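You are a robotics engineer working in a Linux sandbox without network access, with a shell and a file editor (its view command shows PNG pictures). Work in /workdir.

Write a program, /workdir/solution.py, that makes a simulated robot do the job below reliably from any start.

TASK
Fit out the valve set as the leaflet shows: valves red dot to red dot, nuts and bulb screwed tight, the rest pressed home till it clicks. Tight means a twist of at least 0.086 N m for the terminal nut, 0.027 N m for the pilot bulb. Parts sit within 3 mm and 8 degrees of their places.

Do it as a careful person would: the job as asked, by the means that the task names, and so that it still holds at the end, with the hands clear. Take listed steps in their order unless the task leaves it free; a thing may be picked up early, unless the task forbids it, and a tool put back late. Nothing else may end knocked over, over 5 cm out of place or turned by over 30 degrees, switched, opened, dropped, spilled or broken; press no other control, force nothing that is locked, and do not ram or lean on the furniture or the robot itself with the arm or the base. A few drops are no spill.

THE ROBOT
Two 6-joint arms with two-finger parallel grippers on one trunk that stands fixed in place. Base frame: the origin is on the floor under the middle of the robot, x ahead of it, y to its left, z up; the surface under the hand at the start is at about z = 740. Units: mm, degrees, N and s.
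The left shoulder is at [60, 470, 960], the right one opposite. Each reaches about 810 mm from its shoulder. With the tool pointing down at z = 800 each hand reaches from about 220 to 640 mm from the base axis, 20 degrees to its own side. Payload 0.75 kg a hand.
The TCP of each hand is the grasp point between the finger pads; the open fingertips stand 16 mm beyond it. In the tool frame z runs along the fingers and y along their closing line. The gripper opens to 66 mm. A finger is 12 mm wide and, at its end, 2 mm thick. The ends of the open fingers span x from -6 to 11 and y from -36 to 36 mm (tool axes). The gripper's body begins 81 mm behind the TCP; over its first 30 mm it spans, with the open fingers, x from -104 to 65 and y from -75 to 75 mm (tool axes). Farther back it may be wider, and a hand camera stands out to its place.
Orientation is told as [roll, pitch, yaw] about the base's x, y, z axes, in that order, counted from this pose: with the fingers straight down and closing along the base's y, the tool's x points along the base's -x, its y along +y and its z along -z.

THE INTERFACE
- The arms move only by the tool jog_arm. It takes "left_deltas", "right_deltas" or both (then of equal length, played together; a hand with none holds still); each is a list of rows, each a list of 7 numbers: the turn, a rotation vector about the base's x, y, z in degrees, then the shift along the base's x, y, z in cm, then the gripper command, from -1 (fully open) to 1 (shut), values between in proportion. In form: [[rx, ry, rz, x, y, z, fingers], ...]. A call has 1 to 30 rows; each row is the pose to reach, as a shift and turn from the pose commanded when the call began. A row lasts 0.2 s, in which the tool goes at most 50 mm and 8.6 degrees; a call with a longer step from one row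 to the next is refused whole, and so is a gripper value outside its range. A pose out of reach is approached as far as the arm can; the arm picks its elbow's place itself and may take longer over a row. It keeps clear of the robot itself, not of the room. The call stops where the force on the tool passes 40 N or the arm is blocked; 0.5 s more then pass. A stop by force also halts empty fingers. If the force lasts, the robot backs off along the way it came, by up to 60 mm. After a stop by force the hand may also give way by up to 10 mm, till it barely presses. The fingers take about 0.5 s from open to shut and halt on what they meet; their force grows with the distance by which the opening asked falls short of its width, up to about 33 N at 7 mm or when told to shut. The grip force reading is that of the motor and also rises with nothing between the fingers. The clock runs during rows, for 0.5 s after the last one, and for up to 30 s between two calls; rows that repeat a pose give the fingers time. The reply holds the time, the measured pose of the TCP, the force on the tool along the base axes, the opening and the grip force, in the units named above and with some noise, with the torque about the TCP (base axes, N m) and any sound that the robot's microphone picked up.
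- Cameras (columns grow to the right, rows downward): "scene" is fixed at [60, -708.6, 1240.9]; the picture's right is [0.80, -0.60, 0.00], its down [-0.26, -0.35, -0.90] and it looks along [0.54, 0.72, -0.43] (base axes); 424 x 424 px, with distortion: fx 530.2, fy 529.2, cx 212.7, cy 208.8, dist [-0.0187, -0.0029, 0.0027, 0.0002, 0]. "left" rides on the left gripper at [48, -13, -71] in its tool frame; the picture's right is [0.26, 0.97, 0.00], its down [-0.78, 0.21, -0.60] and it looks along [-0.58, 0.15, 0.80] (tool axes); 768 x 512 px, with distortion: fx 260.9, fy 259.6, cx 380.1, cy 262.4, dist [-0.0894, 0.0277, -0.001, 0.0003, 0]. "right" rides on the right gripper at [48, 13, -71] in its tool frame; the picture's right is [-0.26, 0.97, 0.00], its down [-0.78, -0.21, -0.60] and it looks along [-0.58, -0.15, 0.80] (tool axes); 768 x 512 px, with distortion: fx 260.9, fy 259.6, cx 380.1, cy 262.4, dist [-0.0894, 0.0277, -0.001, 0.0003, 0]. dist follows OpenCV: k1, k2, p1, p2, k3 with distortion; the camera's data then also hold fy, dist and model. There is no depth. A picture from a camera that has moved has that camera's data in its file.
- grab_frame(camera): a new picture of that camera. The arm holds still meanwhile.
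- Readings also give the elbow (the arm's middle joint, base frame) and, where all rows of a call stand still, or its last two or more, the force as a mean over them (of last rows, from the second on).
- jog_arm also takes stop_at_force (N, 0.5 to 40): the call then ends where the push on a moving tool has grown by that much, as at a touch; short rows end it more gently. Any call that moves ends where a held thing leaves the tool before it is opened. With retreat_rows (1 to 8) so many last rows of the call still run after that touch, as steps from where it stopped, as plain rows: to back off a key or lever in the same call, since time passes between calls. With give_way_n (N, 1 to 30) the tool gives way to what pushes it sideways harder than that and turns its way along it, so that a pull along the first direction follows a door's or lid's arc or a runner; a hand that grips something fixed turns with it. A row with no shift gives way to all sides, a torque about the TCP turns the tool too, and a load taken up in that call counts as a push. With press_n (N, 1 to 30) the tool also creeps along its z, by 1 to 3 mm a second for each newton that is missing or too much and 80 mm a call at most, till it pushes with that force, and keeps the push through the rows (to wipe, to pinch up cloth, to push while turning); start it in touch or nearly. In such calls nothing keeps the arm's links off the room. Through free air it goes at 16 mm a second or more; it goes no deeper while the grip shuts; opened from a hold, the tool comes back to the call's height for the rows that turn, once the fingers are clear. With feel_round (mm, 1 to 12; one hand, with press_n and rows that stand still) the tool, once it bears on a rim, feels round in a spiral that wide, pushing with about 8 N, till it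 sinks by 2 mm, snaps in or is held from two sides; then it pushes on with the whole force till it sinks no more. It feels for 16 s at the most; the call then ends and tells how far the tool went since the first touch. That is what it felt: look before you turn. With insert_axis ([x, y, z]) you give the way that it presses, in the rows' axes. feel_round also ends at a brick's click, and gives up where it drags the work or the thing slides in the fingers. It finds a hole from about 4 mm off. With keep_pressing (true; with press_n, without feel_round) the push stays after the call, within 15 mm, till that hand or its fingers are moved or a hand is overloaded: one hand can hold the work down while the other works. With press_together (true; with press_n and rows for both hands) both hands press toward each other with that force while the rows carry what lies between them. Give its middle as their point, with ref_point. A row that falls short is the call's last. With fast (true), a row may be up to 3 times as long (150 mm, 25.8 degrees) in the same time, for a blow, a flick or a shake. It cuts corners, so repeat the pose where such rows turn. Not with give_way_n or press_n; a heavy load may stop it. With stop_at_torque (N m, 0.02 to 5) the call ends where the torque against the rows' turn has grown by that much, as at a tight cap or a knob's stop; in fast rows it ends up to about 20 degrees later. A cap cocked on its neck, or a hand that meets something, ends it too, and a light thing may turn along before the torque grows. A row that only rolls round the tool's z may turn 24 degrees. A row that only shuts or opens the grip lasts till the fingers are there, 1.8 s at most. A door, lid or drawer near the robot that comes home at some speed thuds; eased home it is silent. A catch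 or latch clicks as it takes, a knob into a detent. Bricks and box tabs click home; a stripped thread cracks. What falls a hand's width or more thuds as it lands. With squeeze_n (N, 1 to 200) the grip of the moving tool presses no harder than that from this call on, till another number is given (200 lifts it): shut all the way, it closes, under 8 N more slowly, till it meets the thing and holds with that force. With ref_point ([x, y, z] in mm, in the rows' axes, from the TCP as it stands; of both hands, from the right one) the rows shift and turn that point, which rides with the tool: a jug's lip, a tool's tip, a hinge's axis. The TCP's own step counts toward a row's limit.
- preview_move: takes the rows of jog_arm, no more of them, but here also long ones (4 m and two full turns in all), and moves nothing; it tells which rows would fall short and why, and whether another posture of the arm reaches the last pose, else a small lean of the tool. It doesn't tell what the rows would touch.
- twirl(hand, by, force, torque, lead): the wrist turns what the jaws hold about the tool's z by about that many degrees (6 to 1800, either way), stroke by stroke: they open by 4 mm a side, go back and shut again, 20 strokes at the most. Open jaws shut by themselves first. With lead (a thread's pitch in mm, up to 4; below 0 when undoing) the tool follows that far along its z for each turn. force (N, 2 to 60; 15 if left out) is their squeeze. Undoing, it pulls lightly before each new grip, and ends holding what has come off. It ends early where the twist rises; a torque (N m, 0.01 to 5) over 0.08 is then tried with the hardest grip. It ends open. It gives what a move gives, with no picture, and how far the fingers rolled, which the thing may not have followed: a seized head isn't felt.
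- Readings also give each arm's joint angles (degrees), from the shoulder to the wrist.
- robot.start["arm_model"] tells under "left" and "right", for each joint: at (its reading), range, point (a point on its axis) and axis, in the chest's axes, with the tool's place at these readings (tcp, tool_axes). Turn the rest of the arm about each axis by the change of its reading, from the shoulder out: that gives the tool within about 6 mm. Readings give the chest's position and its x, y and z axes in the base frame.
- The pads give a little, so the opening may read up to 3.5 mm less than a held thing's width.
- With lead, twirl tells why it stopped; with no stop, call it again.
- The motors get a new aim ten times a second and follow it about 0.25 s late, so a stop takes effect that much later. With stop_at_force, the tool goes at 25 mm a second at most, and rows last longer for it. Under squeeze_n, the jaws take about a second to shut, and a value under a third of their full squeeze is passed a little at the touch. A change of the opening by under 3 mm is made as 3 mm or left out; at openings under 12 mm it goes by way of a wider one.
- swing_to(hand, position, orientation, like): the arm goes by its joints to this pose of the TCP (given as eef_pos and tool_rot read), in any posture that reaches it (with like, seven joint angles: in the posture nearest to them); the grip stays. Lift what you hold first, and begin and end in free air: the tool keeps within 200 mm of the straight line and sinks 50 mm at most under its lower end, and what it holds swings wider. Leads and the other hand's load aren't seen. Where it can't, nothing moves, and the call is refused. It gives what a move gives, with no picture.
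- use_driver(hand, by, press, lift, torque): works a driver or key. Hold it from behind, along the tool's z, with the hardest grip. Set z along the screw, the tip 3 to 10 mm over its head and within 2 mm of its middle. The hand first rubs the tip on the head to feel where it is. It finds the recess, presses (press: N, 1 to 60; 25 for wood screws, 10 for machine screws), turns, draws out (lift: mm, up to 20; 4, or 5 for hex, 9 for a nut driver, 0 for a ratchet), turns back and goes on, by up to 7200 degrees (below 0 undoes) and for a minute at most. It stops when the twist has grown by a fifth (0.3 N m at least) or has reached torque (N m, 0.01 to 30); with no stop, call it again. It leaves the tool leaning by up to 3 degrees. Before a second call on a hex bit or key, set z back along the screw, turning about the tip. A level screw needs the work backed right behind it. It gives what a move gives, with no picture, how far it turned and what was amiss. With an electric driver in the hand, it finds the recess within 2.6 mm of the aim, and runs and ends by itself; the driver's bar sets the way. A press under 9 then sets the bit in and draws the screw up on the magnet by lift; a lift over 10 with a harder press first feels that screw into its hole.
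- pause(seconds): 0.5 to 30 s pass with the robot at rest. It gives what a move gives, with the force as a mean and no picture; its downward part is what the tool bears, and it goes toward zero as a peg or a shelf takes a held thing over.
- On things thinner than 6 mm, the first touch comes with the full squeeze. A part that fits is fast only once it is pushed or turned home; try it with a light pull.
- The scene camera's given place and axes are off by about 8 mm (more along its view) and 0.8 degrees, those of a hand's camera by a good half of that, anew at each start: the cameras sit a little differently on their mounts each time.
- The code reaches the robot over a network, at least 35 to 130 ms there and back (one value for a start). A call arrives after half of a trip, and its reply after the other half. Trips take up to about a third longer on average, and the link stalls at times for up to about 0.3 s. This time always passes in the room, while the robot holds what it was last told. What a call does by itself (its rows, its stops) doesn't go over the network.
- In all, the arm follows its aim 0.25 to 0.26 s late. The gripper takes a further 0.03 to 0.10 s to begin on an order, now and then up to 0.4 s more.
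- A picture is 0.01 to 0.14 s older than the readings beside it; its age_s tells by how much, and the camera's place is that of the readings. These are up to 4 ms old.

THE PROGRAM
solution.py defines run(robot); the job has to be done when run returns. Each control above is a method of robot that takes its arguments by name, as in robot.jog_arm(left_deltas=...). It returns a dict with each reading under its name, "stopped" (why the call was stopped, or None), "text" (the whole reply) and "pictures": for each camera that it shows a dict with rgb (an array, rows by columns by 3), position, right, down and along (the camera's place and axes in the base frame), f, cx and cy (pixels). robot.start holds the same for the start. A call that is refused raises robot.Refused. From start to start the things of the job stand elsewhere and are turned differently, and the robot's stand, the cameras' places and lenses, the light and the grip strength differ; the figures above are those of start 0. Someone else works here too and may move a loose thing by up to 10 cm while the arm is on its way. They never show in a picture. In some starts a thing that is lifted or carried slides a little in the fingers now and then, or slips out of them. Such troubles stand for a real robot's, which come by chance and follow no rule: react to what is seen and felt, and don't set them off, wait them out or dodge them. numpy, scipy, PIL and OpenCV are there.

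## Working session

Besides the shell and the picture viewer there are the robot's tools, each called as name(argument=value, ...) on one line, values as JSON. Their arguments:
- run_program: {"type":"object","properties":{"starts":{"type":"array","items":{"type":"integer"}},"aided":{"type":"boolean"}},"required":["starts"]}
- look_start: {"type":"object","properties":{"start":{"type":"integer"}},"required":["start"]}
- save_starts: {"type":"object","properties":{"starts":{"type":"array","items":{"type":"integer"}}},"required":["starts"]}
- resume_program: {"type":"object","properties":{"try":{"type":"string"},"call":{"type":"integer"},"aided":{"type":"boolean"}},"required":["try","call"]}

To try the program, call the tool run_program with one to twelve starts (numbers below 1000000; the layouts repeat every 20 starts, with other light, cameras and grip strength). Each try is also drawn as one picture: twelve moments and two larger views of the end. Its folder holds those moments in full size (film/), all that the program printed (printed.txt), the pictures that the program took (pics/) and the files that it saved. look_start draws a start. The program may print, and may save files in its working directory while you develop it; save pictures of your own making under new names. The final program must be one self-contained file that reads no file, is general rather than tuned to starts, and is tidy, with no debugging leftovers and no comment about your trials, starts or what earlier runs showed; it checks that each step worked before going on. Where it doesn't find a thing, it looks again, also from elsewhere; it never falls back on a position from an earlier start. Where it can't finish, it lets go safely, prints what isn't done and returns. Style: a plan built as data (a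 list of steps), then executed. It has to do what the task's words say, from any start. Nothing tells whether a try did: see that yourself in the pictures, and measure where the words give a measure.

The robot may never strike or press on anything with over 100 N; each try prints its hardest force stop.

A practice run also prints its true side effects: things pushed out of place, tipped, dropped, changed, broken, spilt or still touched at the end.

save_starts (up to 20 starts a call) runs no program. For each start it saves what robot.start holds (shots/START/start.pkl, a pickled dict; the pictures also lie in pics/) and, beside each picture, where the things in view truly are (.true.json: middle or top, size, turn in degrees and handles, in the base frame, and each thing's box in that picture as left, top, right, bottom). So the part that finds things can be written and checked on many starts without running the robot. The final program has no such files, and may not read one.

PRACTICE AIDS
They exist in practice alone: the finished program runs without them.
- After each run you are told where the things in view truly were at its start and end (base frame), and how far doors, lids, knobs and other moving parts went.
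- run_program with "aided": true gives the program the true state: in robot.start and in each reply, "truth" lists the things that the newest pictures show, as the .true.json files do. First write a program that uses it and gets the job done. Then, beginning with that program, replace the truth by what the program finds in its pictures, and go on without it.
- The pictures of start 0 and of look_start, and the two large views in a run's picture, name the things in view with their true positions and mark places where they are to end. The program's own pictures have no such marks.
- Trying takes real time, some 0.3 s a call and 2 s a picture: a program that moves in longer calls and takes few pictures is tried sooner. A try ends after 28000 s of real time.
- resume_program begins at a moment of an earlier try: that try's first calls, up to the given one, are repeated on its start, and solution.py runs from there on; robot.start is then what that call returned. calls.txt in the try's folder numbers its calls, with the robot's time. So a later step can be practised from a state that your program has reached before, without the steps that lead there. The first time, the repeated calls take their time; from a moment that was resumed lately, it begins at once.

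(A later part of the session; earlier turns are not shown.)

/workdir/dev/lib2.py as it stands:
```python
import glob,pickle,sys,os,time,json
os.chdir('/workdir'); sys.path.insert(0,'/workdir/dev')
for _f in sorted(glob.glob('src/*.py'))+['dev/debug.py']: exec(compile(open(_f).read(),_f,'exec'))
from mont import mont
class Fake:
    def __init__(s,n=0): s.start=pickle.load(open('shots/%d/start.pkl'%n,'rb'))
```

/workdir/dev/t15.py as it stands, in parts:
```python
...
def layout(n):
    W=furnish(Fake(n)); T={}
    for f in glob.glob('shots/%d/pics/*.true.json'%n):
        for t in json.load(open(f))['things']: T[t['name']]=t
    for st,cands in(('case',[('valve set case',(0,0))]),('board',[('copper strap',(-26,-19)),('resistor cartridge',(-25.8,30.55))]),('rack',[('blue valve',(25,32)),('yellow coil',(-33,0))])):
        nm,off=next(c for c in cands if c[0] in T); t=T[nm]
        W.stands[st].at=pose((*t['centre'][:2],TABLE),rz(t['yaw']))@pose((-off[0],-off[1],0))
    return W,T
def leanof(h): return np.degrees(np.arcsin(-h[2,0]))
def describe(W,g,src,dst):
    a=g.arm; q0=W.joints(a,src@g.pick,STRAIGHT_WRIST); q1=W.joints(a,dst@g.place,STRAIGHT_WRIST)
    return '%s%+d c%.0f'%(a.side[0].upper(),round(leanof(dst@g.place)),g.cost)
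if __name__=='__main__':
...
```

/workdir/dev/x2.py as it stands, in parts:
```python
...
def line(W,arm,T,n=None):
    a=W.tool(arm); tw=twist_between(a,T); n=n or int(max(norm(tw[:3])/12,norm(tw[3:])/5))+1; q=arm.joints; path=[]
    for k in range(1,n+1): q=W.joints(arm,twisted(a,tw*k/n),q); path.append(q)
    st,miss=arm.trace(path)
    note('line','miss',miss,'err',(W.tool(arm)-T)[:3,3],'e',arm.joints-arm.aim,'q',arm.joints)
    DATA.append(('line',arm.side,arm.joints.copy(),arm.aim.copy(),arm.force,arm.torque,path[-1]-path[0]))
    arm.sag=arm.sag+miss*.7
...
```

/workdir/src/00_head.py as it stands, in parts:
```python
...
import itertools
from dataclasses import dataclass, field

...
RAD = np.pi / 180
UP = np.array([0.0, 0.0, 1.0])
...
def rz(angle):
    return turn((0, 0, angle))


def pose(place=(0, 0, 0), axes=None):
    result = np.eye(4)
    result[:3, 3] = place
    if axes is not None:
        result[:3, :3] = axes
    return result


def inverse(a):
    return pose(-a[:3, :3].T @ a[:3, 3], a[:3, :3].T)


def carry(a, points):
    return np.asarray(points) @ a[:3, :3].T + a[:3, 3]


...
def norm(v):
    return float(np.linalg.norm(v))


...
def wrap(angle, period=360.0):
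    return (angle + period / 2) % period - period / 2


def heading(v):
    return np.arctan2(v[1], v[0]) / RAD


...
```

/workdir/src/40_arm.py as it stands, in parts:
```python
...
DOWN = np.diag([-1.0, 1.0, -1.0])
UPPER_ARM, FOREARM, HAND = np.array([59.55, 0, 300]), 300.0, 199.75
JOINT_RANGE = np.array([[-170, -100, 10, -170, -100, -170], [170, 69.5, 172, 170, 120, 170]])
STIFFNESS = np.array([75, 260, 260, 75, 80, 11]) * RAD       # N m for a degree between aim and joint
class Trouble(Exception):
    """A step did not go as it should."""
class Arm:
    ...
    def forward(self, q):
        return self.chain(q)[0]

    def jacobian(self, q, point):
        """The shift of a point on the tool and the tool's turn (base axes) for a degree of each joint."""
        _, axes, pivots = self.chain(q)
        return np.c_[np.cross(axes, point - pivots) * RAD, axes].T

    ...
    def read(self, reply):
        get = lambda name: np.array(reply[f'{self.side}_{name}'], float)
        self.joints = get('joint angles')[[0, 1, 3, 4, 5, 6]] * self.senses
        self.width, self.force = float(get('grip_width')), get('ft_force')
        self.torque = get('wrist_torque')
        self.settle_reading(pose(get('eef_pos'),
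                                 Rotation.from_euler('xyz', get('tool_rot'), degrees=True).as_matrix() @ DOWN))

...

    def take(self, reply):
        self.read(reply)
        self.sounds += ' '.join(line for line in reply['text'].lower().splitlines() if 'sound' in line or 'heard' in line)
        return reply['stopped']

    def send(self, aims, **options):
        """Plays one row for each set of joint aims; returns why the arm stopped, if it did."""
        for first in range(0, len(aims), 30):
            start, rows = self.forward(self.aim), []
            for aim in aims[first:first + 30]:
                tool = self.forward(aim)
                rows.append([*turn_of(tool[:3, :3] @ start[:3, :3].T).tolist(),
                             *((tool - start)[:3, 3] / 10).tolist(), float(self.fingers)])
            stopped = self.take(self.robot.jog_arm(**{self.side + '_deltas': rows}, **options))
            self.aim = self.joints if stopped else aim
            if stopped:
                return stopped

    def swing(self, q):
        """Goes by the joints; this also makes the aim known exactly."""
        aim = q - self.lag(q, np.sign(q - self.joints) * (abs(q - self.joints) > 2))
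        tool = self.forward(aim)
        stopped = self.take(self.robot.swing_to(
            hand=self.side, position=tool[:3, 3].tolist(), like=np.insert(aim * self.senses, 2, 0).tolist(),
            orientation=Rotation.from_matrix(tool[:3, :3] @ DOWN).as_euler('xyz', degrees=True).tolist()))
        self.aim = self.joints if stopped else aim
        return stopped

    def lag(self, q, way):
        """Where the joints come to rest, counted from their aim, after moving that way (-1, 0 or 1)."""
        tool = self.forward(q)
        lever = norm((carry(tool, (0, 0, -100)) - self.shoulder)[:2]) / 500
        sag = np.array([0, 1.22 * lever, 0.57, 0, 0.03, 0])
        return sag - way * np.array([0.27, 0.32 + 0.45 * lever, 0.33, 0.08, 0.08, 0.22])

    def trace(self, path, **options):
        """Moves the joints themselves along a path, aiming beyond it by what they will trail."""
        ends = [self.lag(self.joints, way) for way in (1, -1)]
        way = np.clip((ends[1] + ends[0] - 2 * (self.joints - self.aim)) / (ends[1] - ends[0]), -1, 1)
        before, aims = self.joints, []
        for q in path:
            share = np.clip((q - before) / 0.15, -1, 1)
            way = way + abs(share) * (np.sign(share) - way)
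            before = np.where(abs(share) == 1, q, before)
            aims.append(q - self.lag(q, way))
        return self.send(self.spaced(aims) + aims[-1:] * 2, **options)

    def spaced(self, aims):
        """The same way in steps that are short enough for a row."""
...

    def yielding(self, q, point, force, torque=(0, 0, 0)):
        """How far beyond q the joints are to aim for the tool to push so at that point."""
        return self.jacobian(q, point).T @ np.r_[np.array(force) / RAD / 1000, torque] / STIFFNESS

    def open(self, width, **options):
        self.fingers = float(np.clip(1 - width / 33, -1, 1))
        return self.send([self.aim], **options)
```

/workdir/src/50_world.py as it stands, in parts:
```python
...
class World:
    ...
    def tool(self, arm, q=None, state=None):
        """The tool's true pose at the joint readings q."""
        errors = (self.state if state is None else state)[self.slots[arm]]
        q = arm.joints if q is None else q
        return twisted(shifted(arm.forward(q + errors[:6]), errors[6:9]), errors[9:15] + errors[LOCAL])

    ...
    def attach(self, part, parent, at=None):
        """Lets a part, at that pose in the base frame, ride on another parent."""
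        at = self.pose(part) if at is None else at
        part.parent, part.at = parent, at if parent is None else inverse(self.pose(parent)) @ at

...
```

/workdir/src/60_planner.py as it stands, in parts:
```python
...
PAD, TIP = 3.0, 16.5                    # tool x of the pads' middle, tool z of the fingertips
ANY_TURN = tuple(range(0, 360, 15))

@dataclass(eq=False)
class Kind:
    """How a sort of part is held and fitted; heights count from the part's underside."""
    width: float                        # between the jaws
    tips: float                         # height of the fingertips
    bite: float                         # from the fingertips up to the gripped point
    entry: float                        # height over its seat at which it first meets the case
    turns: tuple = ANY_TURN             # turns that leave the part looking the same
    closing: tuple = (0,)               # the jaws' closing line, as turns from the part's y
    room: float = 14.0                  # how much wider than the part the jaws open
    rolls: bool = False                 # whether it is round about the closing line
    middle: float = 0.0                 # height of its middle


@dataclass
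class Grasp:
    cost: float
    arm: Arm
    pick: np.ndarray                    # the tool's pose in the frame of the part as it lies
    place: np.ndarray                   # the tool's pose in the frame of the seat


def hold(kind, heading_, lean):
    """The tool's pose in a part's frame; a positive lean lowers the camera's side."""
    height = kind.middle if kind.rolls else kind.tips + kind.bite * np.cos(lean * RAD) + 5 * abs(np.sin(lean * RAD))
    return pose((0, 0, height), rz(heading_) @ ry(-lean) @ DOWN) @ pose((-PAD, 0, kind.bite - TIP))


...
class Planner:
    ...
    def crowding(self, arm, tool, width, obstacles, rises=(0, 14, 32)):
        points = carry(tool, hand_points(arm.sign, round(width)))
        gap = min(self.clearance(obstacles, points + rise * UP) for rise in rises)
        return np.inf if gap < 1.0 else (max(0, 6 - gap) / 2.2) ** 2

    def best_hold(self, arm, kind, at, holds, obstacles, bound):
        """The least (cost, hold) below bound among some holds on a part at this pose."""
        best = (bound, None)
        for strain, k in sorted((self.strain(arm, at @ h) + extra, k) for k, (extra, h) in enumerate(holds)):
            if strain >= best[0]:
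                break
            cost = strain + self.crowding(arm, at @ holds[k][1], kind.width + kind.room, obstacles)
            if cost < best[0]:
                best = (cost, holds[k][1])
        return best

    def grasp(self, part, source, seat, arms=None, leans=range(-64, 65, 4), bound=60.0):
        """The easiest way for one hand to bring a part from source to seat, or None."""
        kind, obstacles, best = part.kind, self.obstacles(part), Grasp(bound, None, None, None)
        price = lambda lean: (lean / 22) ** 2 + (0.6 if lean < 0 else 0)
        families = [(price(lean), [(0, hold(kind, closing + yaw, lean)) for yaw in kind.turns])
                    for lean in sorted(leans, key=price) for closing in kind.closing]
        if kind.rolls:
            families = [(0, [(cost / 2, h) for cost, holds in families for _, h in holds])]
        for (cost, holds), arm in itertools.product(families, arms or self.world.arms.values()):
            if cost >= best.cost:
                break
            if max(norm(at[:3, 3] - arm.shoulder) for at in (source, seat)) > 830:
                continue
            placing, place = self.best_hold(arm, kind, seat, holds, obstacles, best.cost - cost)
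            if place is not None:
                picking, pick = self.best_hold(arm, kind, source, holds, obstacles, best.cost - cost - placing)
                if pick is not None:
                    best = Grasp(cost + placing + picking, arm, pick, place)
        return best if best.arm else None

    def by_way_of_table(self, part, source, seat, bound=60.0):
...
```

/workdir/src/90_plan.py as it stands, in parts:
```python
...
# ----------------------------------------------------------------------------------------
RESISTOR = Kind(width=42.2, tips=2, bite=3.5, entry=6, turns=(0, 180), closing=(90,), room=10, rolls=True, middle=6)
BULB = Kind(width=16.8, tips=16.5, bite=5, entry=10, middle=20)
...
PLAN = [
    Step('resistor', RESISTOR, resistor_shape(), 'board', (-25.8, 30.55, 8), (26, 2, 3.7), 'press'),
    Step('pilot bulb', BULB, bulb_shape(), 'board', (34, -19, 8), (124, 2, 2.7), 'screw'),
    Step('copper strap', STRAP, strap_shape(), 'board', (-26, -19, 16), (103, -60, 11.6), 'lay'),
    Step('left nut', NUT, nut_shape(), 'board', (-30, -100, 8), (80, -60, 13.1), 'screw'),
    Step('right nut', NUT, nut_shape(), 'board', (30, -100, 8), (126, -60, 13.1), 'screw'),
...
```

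```bash
cd /workdir; cat > dev/t17.py <<'E'
from t15 import *
for n in range(20):
    W,T=layout(n); things={}
    for f in glob.glob('shots/%d/pics/*.true.json'%n):
        for t in json.load(open(f))['things']: things[(t['name'],tuple(t['centre']))]=t
    out=[]
    for (nm,c),t in sorted(things.items()):
        if 'coil' in nm or 'valve' in nm and 'set' not in nm:
            p=carry(inverse(W.pose(W.stands['rack'])),c); out.append('%s%d/%d'%(nm[0],p[1],wrap(t['yaw']-heading(W.pose(W.stands['rack'])[:,0]))))
    print(n,' '.join(out), sorted({nm for nm,_ in things if not any(k in nm for k in('coil','valve','strap','resis','nut','knob','wheel','conden','dial'))}))
E
python dev/t17.py
```

```text
0 b32/0 g-74/0 r76/0 s-95/0 s-31/0 s96/0 y0/0 []
1 b31/0 g-74/0 r75/0 s-95/0 s-31/0 s96/0 y0/0 []
2 b32/0 g-75/0 r74/0 s-96/0 s-32/0 s95/0 y0/0 []
3 b31/0 g-75/0 r74/0 s-96/0 s-32/0 s95/0 y0/0 []
4 b32/0 g-75/0 r74/0 s-96/0 s-32/0 s95/0 y0/0 []
5 b32/0 g-74/0 r74/0 s-96/0 s-31/0 s96/0 y0/0 []
6 b31/0 g-75/0 r74/0 s-96/0 s-31/0 s95/0 y0/0 []
7 b31/0 g-74/0 r75/0 s-95/0 s-31/0 s96/0 y0/0 []
8 b32/0 g-76/0 r73/0 s-95/0 s-31/0 s96/0 y-1/0 []
9 b31/0 g-75/0 r74/0 s-96/0 s-31/0 s95/0 y0/0 []
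10 b32/0 g-75/0 r75/0 s-96/0 s-32/0 s96/0 y0/0 []
11 b32/0 g-75/0 r74/0 s-95/0 s-32/0 s96/0 y0/0 []
12 b32/0 g-75/0 r74/0 s-95/0 s-32/0 s95/0 y0/0 []
13 b32/0 g-76/0 r73/0 s-95/0 s-32/0 s95/0 y-1/0 []
14 b32/0 g-75/0 r75/0 s-96/0 s-32/0 s96/0 y0/0 []
15 b32/0 g-75/0 r73/0 s-96/0 s-32/0 s95/0 y-1/0 []
16 b31/0 g-75/0 r75/0 s-96/0 s-32/0 s96/0 y0/0 []
17 b32/0 g-76/0 r74/0 s-96/0 s-32/0 s95/0 y0/0 []
18 b32/0 g-75/0 r74/0 s-96/0 s-32/0 s96/0 y-1/0 []
19 b32/0 g-75/0 r74/0 s-96/0 s-32/0 s96/0 y0/0 []
```

```bash
cd /workdir; python - <<'E'
import re
def sub(f,a,b):
    s=open(f).read(); assert s.count(a)==1,(f,a,s.count(a)); open(f,'w').write(s.replace(a,b))
f='src/40_arm.py'
sub(f,"JOINT_RANGE = np.array([[-170, -100, 10, -170, -100, -170], [170, 69.5, 172, 170, 120, 170]])","JOINT_RANGE = np.array([[-165, -100, 10, -165, -100, -160], [165, 69.5, 172, 165, 120, 162]])")
sub(f,'''    def take(self, reply):
        self.read(reply)
        self.sounds += ' '.join(line for line in reply['text'].lower().splitlines() if 'sound' in line or 'heard' in line)
        return reply['stopped']
''','''    def take(self, reply, aim):
        """Takes in the reply to a move toward aim; returns why the arm stopped, if it did."""
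        self.read(reply)
        self.aim = self.joints if reply['stopped'] else aim
        self.sounds += ' '.join(line for line in reply['text'].lower().splitlines() if line.startswith('heard'))
        if self.held and self.width < 0.55 * self.held.kind.width:
            raise Trouble(f'the {self.held.name} has left the fingers')
        return reply['stopped']
''')
sub(f,'''            stopped = self.take(self.robot.jog_arm(**{self.side + '_deltas': rows}, **options))
            self.aim = self.joints if stopped else aim
''','''            stopped = self.take(self.robot.jog_arm(**{self.side + '_deltas': rows}, **options), aim)
''')
sub(f,'''        stopped = self.take(self.robot.swing_to(
            hand=self.side, position=tool[:3, 3].tolist(), like=np.insert(aim * self.senses, 2, 0).tolist(),
            orientation=Rotation.from_matrix(tool[:3, :3] @ DOWN).as_euler('xyz', degrees=True).tolist()))
        self.aim = self.joints if stopped else aim
        return stopped
''','''        return self.take(self.robot.swing_to(
            hand=self.side, position=tool[:3, 3].tolist(), like=np.insert(aim * self.senses, 2, 0).tolist(),
            orientation=Rotation.from_matrix(tool[:3, :3] @ DOWN).as_euler('xyz', degrees=True).tolist()), aim)
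''')
sub(f,'''    def trace(self, path, **options):
        """Moves the joints themselves along a path, aiming beyond it by what they will trail."""''','''    def trace(self, path, push=0.0, **options):
        """Moves the joints themselves along a path, aiming beyond it by what they will trail; may push down."""''')
sub(f,"            aims.append(q - self.lag(q, way))\n","            aims.append(q - self.lag(q, way) + self.yielding(q, (0, 0, 0), push))\n")
sub(f,'''    def yielding(self, q, point, force, torque=(0, 0, 0)):
        """How far beyond q the joints are to aim for the tool to push so at that point."""
        return self.jacobian(q, point).T @ np.r_[np.array(force) / RAD / 1000, torque] / STIFFNESS
''','''    def yielding(self, q, point, push):
        """How far beyond q the joints are to aim for that point of the tool to push down with this force."""
        return -push * self.jacobian(q, carry(self.forward(q), point))[2] / RAD / 1000 / STIFFNESS

    def bear_down(self, q, point, push):
        aim = q - self.lag(q, np.array([0, 1, 0, 0, 0, 0])) + self.yielding(q, point, push)
        return self.send(self.spaced([(self.aim + aim) / 2, aim, aim]))

    def relax(self):
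        """Aims the joints at where they are, so that the hand stays put when it lets go."""
        aim = self.joints - self.lag(self.joints, 0)
        return self.send(self.spaced([(self.aim + aim) / 2, aim]))
''')
f='src/60_planner.py'
sub(f,'''    entry: float                        # height over its seat at which it first meets the case
''','''    top: float                          # height of its top
    entry: float                        # height over its seat at which it first meets the case
    caught: float                       # height over its seat below which it is surely on or in its socket
''')
sub(f,'''    rolls: bool = False                 # whether it is round about the closing line
    middle: float = 0.0                 # height of its middle
''','''    rolls: bool = False                 # whether it is round about the closing line
    squeeze: float = 200.0              # N; this much is no limit
    stroke: float = 0.0                 # degrees by which it is screwed on with each grip
    twist: float = 0.0                  # N m at which it is tight
''')
sub(f,"    height = kind.middle if kind.rolls else","    height = kind.top / 2 if kind.rolls else")
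sub(f,'''    def best_hold(self, arm, kind, at, holds, obstacles, bound):
        """The least (cost, hold) below bound among some holds on a part at this pose."""
        best = (bound, None)
        for strain, k in sorted((self.strain(arm, at @ h) + extra, k) for k, (extra, h) in enumerate(holds)):
            if strain >= best[0]:
                break
            cost = strain + self.crowding(arm, at @ holds[k][1], kind.width + kind.room, obstacles)
            if cost < best[0]:
                best = (cost, holds[k][1])
        return best

    def grasp(self, part, source, seat, arms=None, leans=range(-64, 65, 4), bound=60.0):
        """The easiest way for one hand to bring a part from source to seat, or None."""
        kind, obstacles, best = part.kind, self.obstacles(part), Grasp(bound, None, None, None)
        price = lambda lean: (lean / 22) ** 2 + (0.6 if lean < 0 else 0)
        families = [(price(lean), [(0, hold(kind, closing + yaw, lean)) for yaw in kind.turns])
                    for lean in sorted(leans, key=price) for closing in kind.closing]
        if kind.rolls:
            families = [(0, [(cost / 2, h) for cost, holds in families for _, h in holds])]
        for (cost, holds), arm in itertools.product(families, arms or self.world.arms.values()):
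            if cost >= best.cost:
                break
            if max(norm(at[:3, 3] - arm.shoulder) for at in (source, seat)) > 830:
                continue
            placing, place = self.best_hold(arm, kind, seat, holds, obstacles, best.cost - cost)
            if place is not None:
                picking, pick = self.best_hold(arm, kind, source, holds, obstacles, best.cost - cost - placing)
                if pick is not None:
                    best = Grasp(cost + placing + picking, arm, pick, place)
        return best if best.arm else None
''','''    def best_hold(self, arm, kind, at, holds, obstacles, bound, stroke=0.0):
        """The least (cost, hold) below bound among some holds on a part at this pose, where a stroke begins."""
        best, turned = (bound, None), [at @ pose(axes=rz(a)) for a in sorted({stroke / 2, 0, -stroke / 2})]
        strains = [max(self.strain(arm, a @ h) for a in turned) + extra for extra, h in holds]
        for k in np.argsort(strains):
            if strains[k] >= best[0]:
                break
            cost = strains[k] + max(self.crowding(arm, a @ holds[k][1], kind.width + kind.room, obstacles) for a in turned)
            if cost < best[0]:
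                best = (cost, pose(axes=rz(stroke / 2)) @ holds[k][1])
        return best

    def grasp(self, part, source, seat, bound=60.0, kind=None):
        """The easiest way for one hand to bring a part from source to seat, or None."""
        kind, obstacles, best = kind or part.kind, self.obstacles(part), Grasp(bound, None, None, None)
        price = lambda lean: (lean / 22) ** 2 + (0.6 if lean < 0 else 0)
        families = [(price(lean), [(0, hold(kind, closing + yaw, lean)) for yaw in kind.turns])
                    for lean in sorted(range(-64, 65, 4), key=price) for closing in kind.closing]
        if kind.rolls:
            families = [(0, [(cost / 2, h) for cost, holds in families for _, h in holds])]
        for (cost, holds), arm in itertools.product(families, self.world.arms.values()):
            if cost >= best.cost:
                break
            if max(norm(at[:3, 3] - arm.shoulder) for at in (source, seat)) > 830:
                continue
            placing, place = self.best_hold(arm, kind, seat, holds, obstacles, best.cost - cost, kind.stroke)
            if place is not None:
                picking, pick = self.best_hold(arm, kind, source, holds, obstacles, best.cost - cost - placing)
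                if pick is not None:
                    best = Grasp(cost + placing + picking, arm, pick, place)
        return best if best.arm else None

    def fingertips_on(self, part, seat):
        """How a hand best stands on a seated part: (arm, opening, tool in the seat's frame, touching point)."""
        kind = replace(part.kind, width=0.4 * part.kind.width, room=0, tips=part.kind.top, bite=0, rolls=False)
        grasp = self.grasp(part, seat, seat, kind=kind)
        if grasp is None:
            raise Trouble(f'the top of the {part.name} is out of reach')
        point = np.array([PAD + np.clip(-35 * grasp.place[2, 0], -4.9, 4.9), 0, TIP])
        return grasp.arm, kind.width, pose(kind.top * UP, grasp.place[:3, :3]) @ pose(-point), point
''')
sub('src/00_head.py','from dataclasses import dataclass, field','from dataclasses import dataclass, field, replace')
f='src/90_plan.py'
s=open(f).read(); a=s.index('RESISTOR = '); b=s.index('\n\n@dataclass')
s=s[:a]+'''RESISTOR = Kind(width=42.2, tips=2, bite=3.5, top=12, entry=6, caught=7.5, turns=(0, 180), closing=(90,), room=10,
                rolls=True)
BULB = Kind(width=16.8, tips=16.5, bite=5, top=33, entry=10, caught=6.5, room=10, squeeze=12, stroke=90, twist=0.027)
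STRAP = Kind(width=12.5, tips=0.5, bite=6, top=8.5, entry=11.3, caught=3, turns=(0, 180))
NUT = Kind(width=18.7, tips=4, bite=4, top=11.2, entry=9.8, caught=7, room=10, squeeze=24, stroke=70, twist=0.086)
KNOB = Kind(width=20.7, tips=3.5, bite=4.5, top=17.3, entry=12, caught=8.5)
WHEEL = Kind(width=28.6, tips=7, bite=4, top=20, entry=19.6, caught=14)
CONDENSER = Kind(width=16.2, tips=22, bite=8, top=44.6, entry=11, caught=8.5, turns=(0, 180), closing=(90,))
COIL = Kind(width=14.5, tips=56, bite=8, top=76.4, entry=11.5, caught=9, turns=(0, 180), closing=(90,))
VALVE = Kind(width=39.5, tips=55, bite=8, top=84, entry=12, caught=9.5, turns=(0,), closing=ANY_TURN, room=12)
'''+s[b:]
open(f,'w').write(s)
E
python dev/t15.py | tail -20 | cut -c1-230
```

```text
0 [566  -2] R+36 c6 R+20 c1 R+8 c2 - R+8 c4 R+20 c3 R+16 c2 R+44 c5 R+32 c3 R+24 c2 L+28 c3 L+48 c6 L+16 c1 L+60 c11(L+4 c0,R+44 c5) L+48 c6 -(L+4 c0,R+32 c3) L+28 c2 8s
1 [573  -6] R+40 c6 R+20 c1 R+8 c3 R+8 c7 R+8 c4 R+24 c3 R+16 c2 R+48 c7(R+12 c0,L+4 c0) R+32 c3 R+24 c2 L+32 c3 L+48 c7 L+20 c1 L+60 c12(L+4 c0,R+40 c5) L+52 c8 -(L+8 c0,R+32 c2) L+32 c3 6s
2 [502 -97] R+0 c3 R+0 c0 R+8 c3 R+0 c4 R+8 c4 R+4 c1 R+4 c1 R+16 c1 R+8 c0 R+0 c0 L-36 c5 L+56 c10(L+16 c1,R+16 c1) L+28 c2 R+48 c7(L+16 c1,R+12 c0) L+48 c10(L+16 c1,R+24 c2) -(L+16 c1,R+0 c0) L+36 c3 7s
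3 [507  -1] R+24 c4 R+0 c0 R+8 c2 R+0 c4 R+8 c4 R+12 c2 R+4 c1 R+40 c4 R+24 c1 R+8 c0 L+16 c1 L+24 c2 L+8 c0 L+48 c5 L+28 c4 L-60 c19(L+0 c0,R+16 c1) L+20 c1 4s
4 [483  -5] R+16 c4 R+0 c0 R+8 c2 R+0 c4 R+8 c4 R+8 c1 R+4 c1 R+36 c3 R+20 c1 R+4 c0 L+12 c1 L+20 c1 L+4 c0 L+44 c6 L+28 c2 L-56 c15(L+4 c0,R+8 c0) L+16 c1 4s
5 [501   2] R+24 c5 R+0 c0 R+8 c2 R+0 c4 R+8 c4 R+12 c2 R+4 c1 R+36 c3 R+24 c1 R+12 c0 L+12 c0 L+24 c2 L+4 c0 L+44 c5 L+28 c2 -(L+0 c0,R+16 c1) L+16 c1 3s
6 [547   3] R+36 c5 R+16 c1 R+8 c2 R+4 c5 R+8 c4 R+20 c2 R+12 c2 R+44 c5 R+28 c2 R+20 c2 L+24 c2 L+36 c4 L+12 c0 L+56 c7(L+0 c0,R+40 c5) L+32 c6 -(L+8 c0,R+28 c2) L+24 c1 3s
7 [562   6] R+40 c6 R+20 c1 R+8 c3 R+8 c7 R+8 c4 R+24 c3 R+16 c2 R+48 c6(R+12 c0,L+0 c0) R+32 c3 R+24 c2 L+24 c2 L+36 c5 L+16 c1 L+56 c8(L+0 c0,R+44 c5) L+44 c6 -(L+4 c0,R+32 c2) L+28 c2 5s
8 [543   4] R+36 c6 R+12 c0 R+8 c2 R+4 c4 R+8 c4 R+20 c2 R+12 c2 R+44 c8(R+8 c0,L+0 c0) R+32 c3 R+20 c1 L+20 c1 L+32 c4 L+12 c1 L+52 c6(L+0 c0,R+36 c4) L+32 c7(L+0 c0,L+36 c4) -(L+4 c0,R+24 c1) L+28 c2 4s
9 [498  -2] R+20 c4 R+0 c0 R+8 c2 R+0 c4 R+8 c4 R+12 c2 R+4 c1 R+32 c3 R+20 c1 R+8 c0 L+12 c0 L+24 c2 L+0 c0 L+40 c5 L+24 c2 -(L+0 c0,R+16 c1) L+16 c1 4s
10 [533  -1] R+28 c4 R+16 c1 R+8 c2 R+0 c4 R+8 c4 R+16 c2 R+8 c1 R+36 c3 R+24 c1 R+20 c1 L+20 c2 L-36 c5 L+4 c0 L+52 c7(L+0 c0,R+40 c4) L+28 c4 -(L+0 c0,R+28 c2) L+16 c1 4s
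11 [559  -8] R+32 c5 R+20 c2 R+8 c3 R+0 c5 R+4 c4 R+20 c3 R+12 c2 R+40 c5 R+28 c2 R+20 c2 L+28 c3 L-44 c6 L+16 c1 L+60 c11(L+4 c0,R+40 c5) L+44 c6 -(L+4 c0,R+32 c2) L+28 c2 4s
12 [557   2] R+40 c6 R+16 c1 R+8 c2 R+8 c5 R+4 c4 R+20 c3 R+12 c2 R+48 c7(R+4 c0,L+0 c0) R+32 c3 R+24 c2 L+24 c2 L+36 c4 L+16 c1 L+56 c8(L+0 c0,R+40 c4) L+44 c5 -(L+0 c0,R+28 c2) L+28 c2 4s
13 [524   8] R+32 c5 R+8 c0 R+8 c2 R+0 c4 R+4 c4 R+16 c2 R+8 c1 R+40 c5 R+28 c2 R+16 c1 L+16 c1 L-28 c3 L+4 c0 L+48 c5 L+44 c5 -(L+0 c0,R+24 c1) L+20 c1 4s
14 [495   4] R+24 c4 R+0 c0 R+8 c2 R+0 c4 R+8 c4 R+12 c2 R+4 c1 R+36 c4 R+24 c1 R+8 c0 L+8 c0 L+20 c1 L+0 c0 L+40 c5 L+24 c2 -(L+0 c0,R+16 c1) L+16 c1 4s
15 [558   8] R+40 c6 R+20 c1 R+8 c2 - R+8 c4 R+20 c3 R+16 c2 R+44 c6 R+32 c3 R+24 c2 L+20 c3 L+52 c7 L+12 c1 L+56 c8(L+0 c0,R+44 c5) L+44 c6 -(L+0 c0,R+32 c2) L+24 c1 8s
16 [506 -10] R+24 c4 R+0 c0 R+8 c2 R+0 c4 R+8 c4 R+12 c2 R+4 c1 R+36 c4 R+24 c1 R+8 c0 L+16 c1 L+28 c2 L+8 c0 L+48 c5 L+28 c4 -(L+0 c0,R+12 c0) L+20 c1 4s
17 [575   2] R+40 c6 R+28 c3 R+8 c3 - R+0 c5 R+24 c3 R+16 c2 R+44 c5 R+32 c2 R+28 c2 L-32 c4 L+52 c7 L+20 c1 -(L+4 c0,R+48 c6) L+44 c5 -(L+4 c0,R+36 c4) L+28 c2 6s
18 [492  -3] R+20 c4 R+0 c0 R+8 c3 R+0 c4 R+8 c4 R+8 c1 R+4 c1 R+32 c2 R+20 c1 R+8 c0 L+8 c1 L+24 c2 L+0 c0 L+48 c5 L+24 c2 -(L+0 c0,R+16 c1) L+12 c0 4s
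19 [489   5] R+20 c4 R+0 c0 R+8 c3 R+0 c4 R+8 c4 R+12 c2 R+4 c1 R+32 c3 R+20 c1 R+8 c0 L+8 c0 L+20 c1 L+0 c0 L+40 c5 L+24 c1 L-56 c16(L+0 c0,R+16 c1) L+12 c0 4s
```

```bash
cd /workdir; python - <<'E'
def sub(f,a,b):
    s=open(f).read(); assert s.count(a)==1,(f,a,s.count(a)); open(f,'w').write(s.replace(a,b))
f='src/60_planner.py'
sub(f,'''        families = [(price(lean), [(0, hold(kind, closing + yaw, lean)) for yaw in kind.turns])
                    for lean in sorted(range(-64, 65, 4), key=price) for closing in kind.closing]
        if kind.rolls:
            families = [(0, [(cost / 2, h) for cost, holds in families for _, h in holds])]
        for (cost, holds), arm in itertools.product(families, self.world.arms.values()):
''','''        families = sorted(((price(lean) + k, stroke, [(0, hold(kind, closing + yaw, lean)) for yaw in kind.turns])
                           for lean in range(-64, 65, 4) for closing in kind.closing
                           for k, stroke in enumerate(kind.strokes)), key=lambda family: family[0])
        if kind.rolls:
            families = [(0, 0, [(cost / 2, h) for cost, _, holds in families for _, h in holds])]
        for (cost, stroke, holds), arm in itertools.product(families, self.world.arms.values()):
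''')
sub(f,"best.cost - cost, kind.stroke)","best.cost - cost, stroke)")
sub(f,"Grasp(cost + placing + picking, arm, pick, place)","Grasp(cost + placing + picking, arm, pick, place, stroke)")
sub(f,"    stroke: float = 0.0                 # degrees by which it is screwed on with each grip\n","    strokes: tuple = (0,)               # degrees by which it may be screwed on with one grip, the best first\n")
sub(f,"in the frame of the seat\n","in the frame of the seat\n    stroke: float = 0.0\n")
f='src/90_plan.py'
sub(f,"squeeze=12, stroke=90,","squeeze=12, strokes=(90, 70, 50),\n            ".rstrip(' ')+'           ')
sub(f,"squeeze=24, stroke=70,","squeeze=24, strokes=(70, 55, 40),\n          ")
sub(f,"width=18.7, tips=4,","width=18.7, tips=4.5,")
sub('dev/t15.py',"return '%s%+d c%.0f'%(a.side[0].upper(),round(leanof(dst@g.place)),g.cost)","return '%s%+d c%.0f'%(a.side[0].upper(),round(leanof(dst@g.place)),g.cost)+('/%d'%g.stroke if g.stroke else '')")
E
cat > dev/t18.py <<'E'
from t15 import *
for n in range(20):
    W,T=layout(n); P=Planner(W); out=[]; case=W.stands['case']
    for st in PLAN:
        part=W.parts[st.name]; src=W.pose(part); seat=W.pose(case)@pose(np.add(st.seat,(0,0,PANEL)))
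        if st.fix=='screw':
            g=P.grasp(part,src,seat); out.append(describe(W,g,src,seat) if g else '-')
        W.attach(part,case,seat)
        if st.fix=='press':
            try: a,w,t,p=P.fingertips_on(part,seat); out.append('%s%d'%(a.side[0],round(leanof(t))))
            except Trouble: out.append('NONE')
    print(n,' '.join(out))
E
python dev/t18.py
```

```text
0 r36 R+20 c1/90 R+12 c4/40 R+4 c3/55 r24 r16 l16 l16 r28 l32 l48 l20 r44 l44 r32 l28
1 r40 R+20 c1/90 R+12 c4/40 R+4 c3/55 l24 r16 l16 l16 r28 l32 l44 l24 r44 l48 r32 l36
2 r0 R+0 c0/90 R+0 c2/55 R+4 c3/55 r4 r4 l16 r16 r0 r32 r16 l28 r12 r24 r4 l36
3 r28 R+0 c0/90 R+0 c2/55 R+4 c3/55 l12 r8 l16 l16 r12 l16 l28 l8 r28 l32 r16 l20
4 r20 R+0 c0/90 R+0 c2/55 R+4 c3/55 l8 r4 l16 l16 r4 l12 l20 l4 r24 l28 r8 l20
5 r24 R+0 c0/90 R+0 c2/55 R+4 c3/55 l12 r4 l16 l16 r12 l12 l24 l4 r28 l28 r16 l16
6 r36 R+16 c1/90 R+8 c3/55 R+4 c3/55 r20 r12 l16 l16 r24 l24 l40 l12 r40 l36 r28 l24
7 r40 R+20 c1/90 R+12 c4/40 R+4 c3/55 l20 r16 l16 l16 r28 l28 l40 l16 r44 l40 r32 l28
8 r40 R+12 c0/90 R+4 c3/55 R+4 c3/55 l16 r12 l16 l16 r24 l24 l32 l16 r36 l40 r24 l28
9 r20 R+0 c0/90 R+0 c2/55 R+4 c3/55 r12 r4 l16 l16 r12 l12 l28 l4 r28 l28 r20 l16
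10 r28 R+16 c1/90 R+4 c3/55 R+4 c3/55 r16 r8 l16 l16 r20 l24 r44 l8 r40 l32 r32 l20
11 r32 R+20 c2/90 R+8 c4/40 R+4 c3/55 r20 r12 l16 l16 r24 l32 l48 l16 r40 l40 r32 l28
12 r40 R+16 c1/90 R+8 c3/40 R+4 c3/55 l20 r16 l16 l16 r24 l28 l40 l16 r40 l40 r28 l32
13 r32 R+8 c0/90 R+0 c2/55 R+4 c3/55 l12 r8 l16 l16 r20 l16 l32 l8 r36 l32 r24 l20
14 r24 R+0 c0/90 R+0 c2/55 R+4 c3/55 l8 r4 l16 l16 r12 l12 l24 l4 r28 l28 r16 l16
15 r40 R+20 c1/90 R+16 c4/40 R+4 c3/55 l20 r16 l16 l16 r28 l28 l40 l16 r44 l40 r32 l28
16 r24 R+0 c0/90 R+0 c2/55 R+4 c3/55 l12 r4 l16 l16 r8 l20 l28 l8 r28 l32 r16 l24
17 r40 R+28 c3/90 R+16 c7/40 R+8 c3/40 r24 r16 l16 l16 r28 l32 l52 l20 r48 l44 r36 l28
18 r20 R+0 c0/90 R+0 c2/55 R+4 c3/55 r8 r4 l16 l16 r8 l12 l28 l0 r28 l28 r20 l12
19 r20 R+0 c0/90 R+0 c2/55 R+4 c3/55 l8 r4 l16 l16 r8 l8 l24 l0 r28 l24 r16 l12
```

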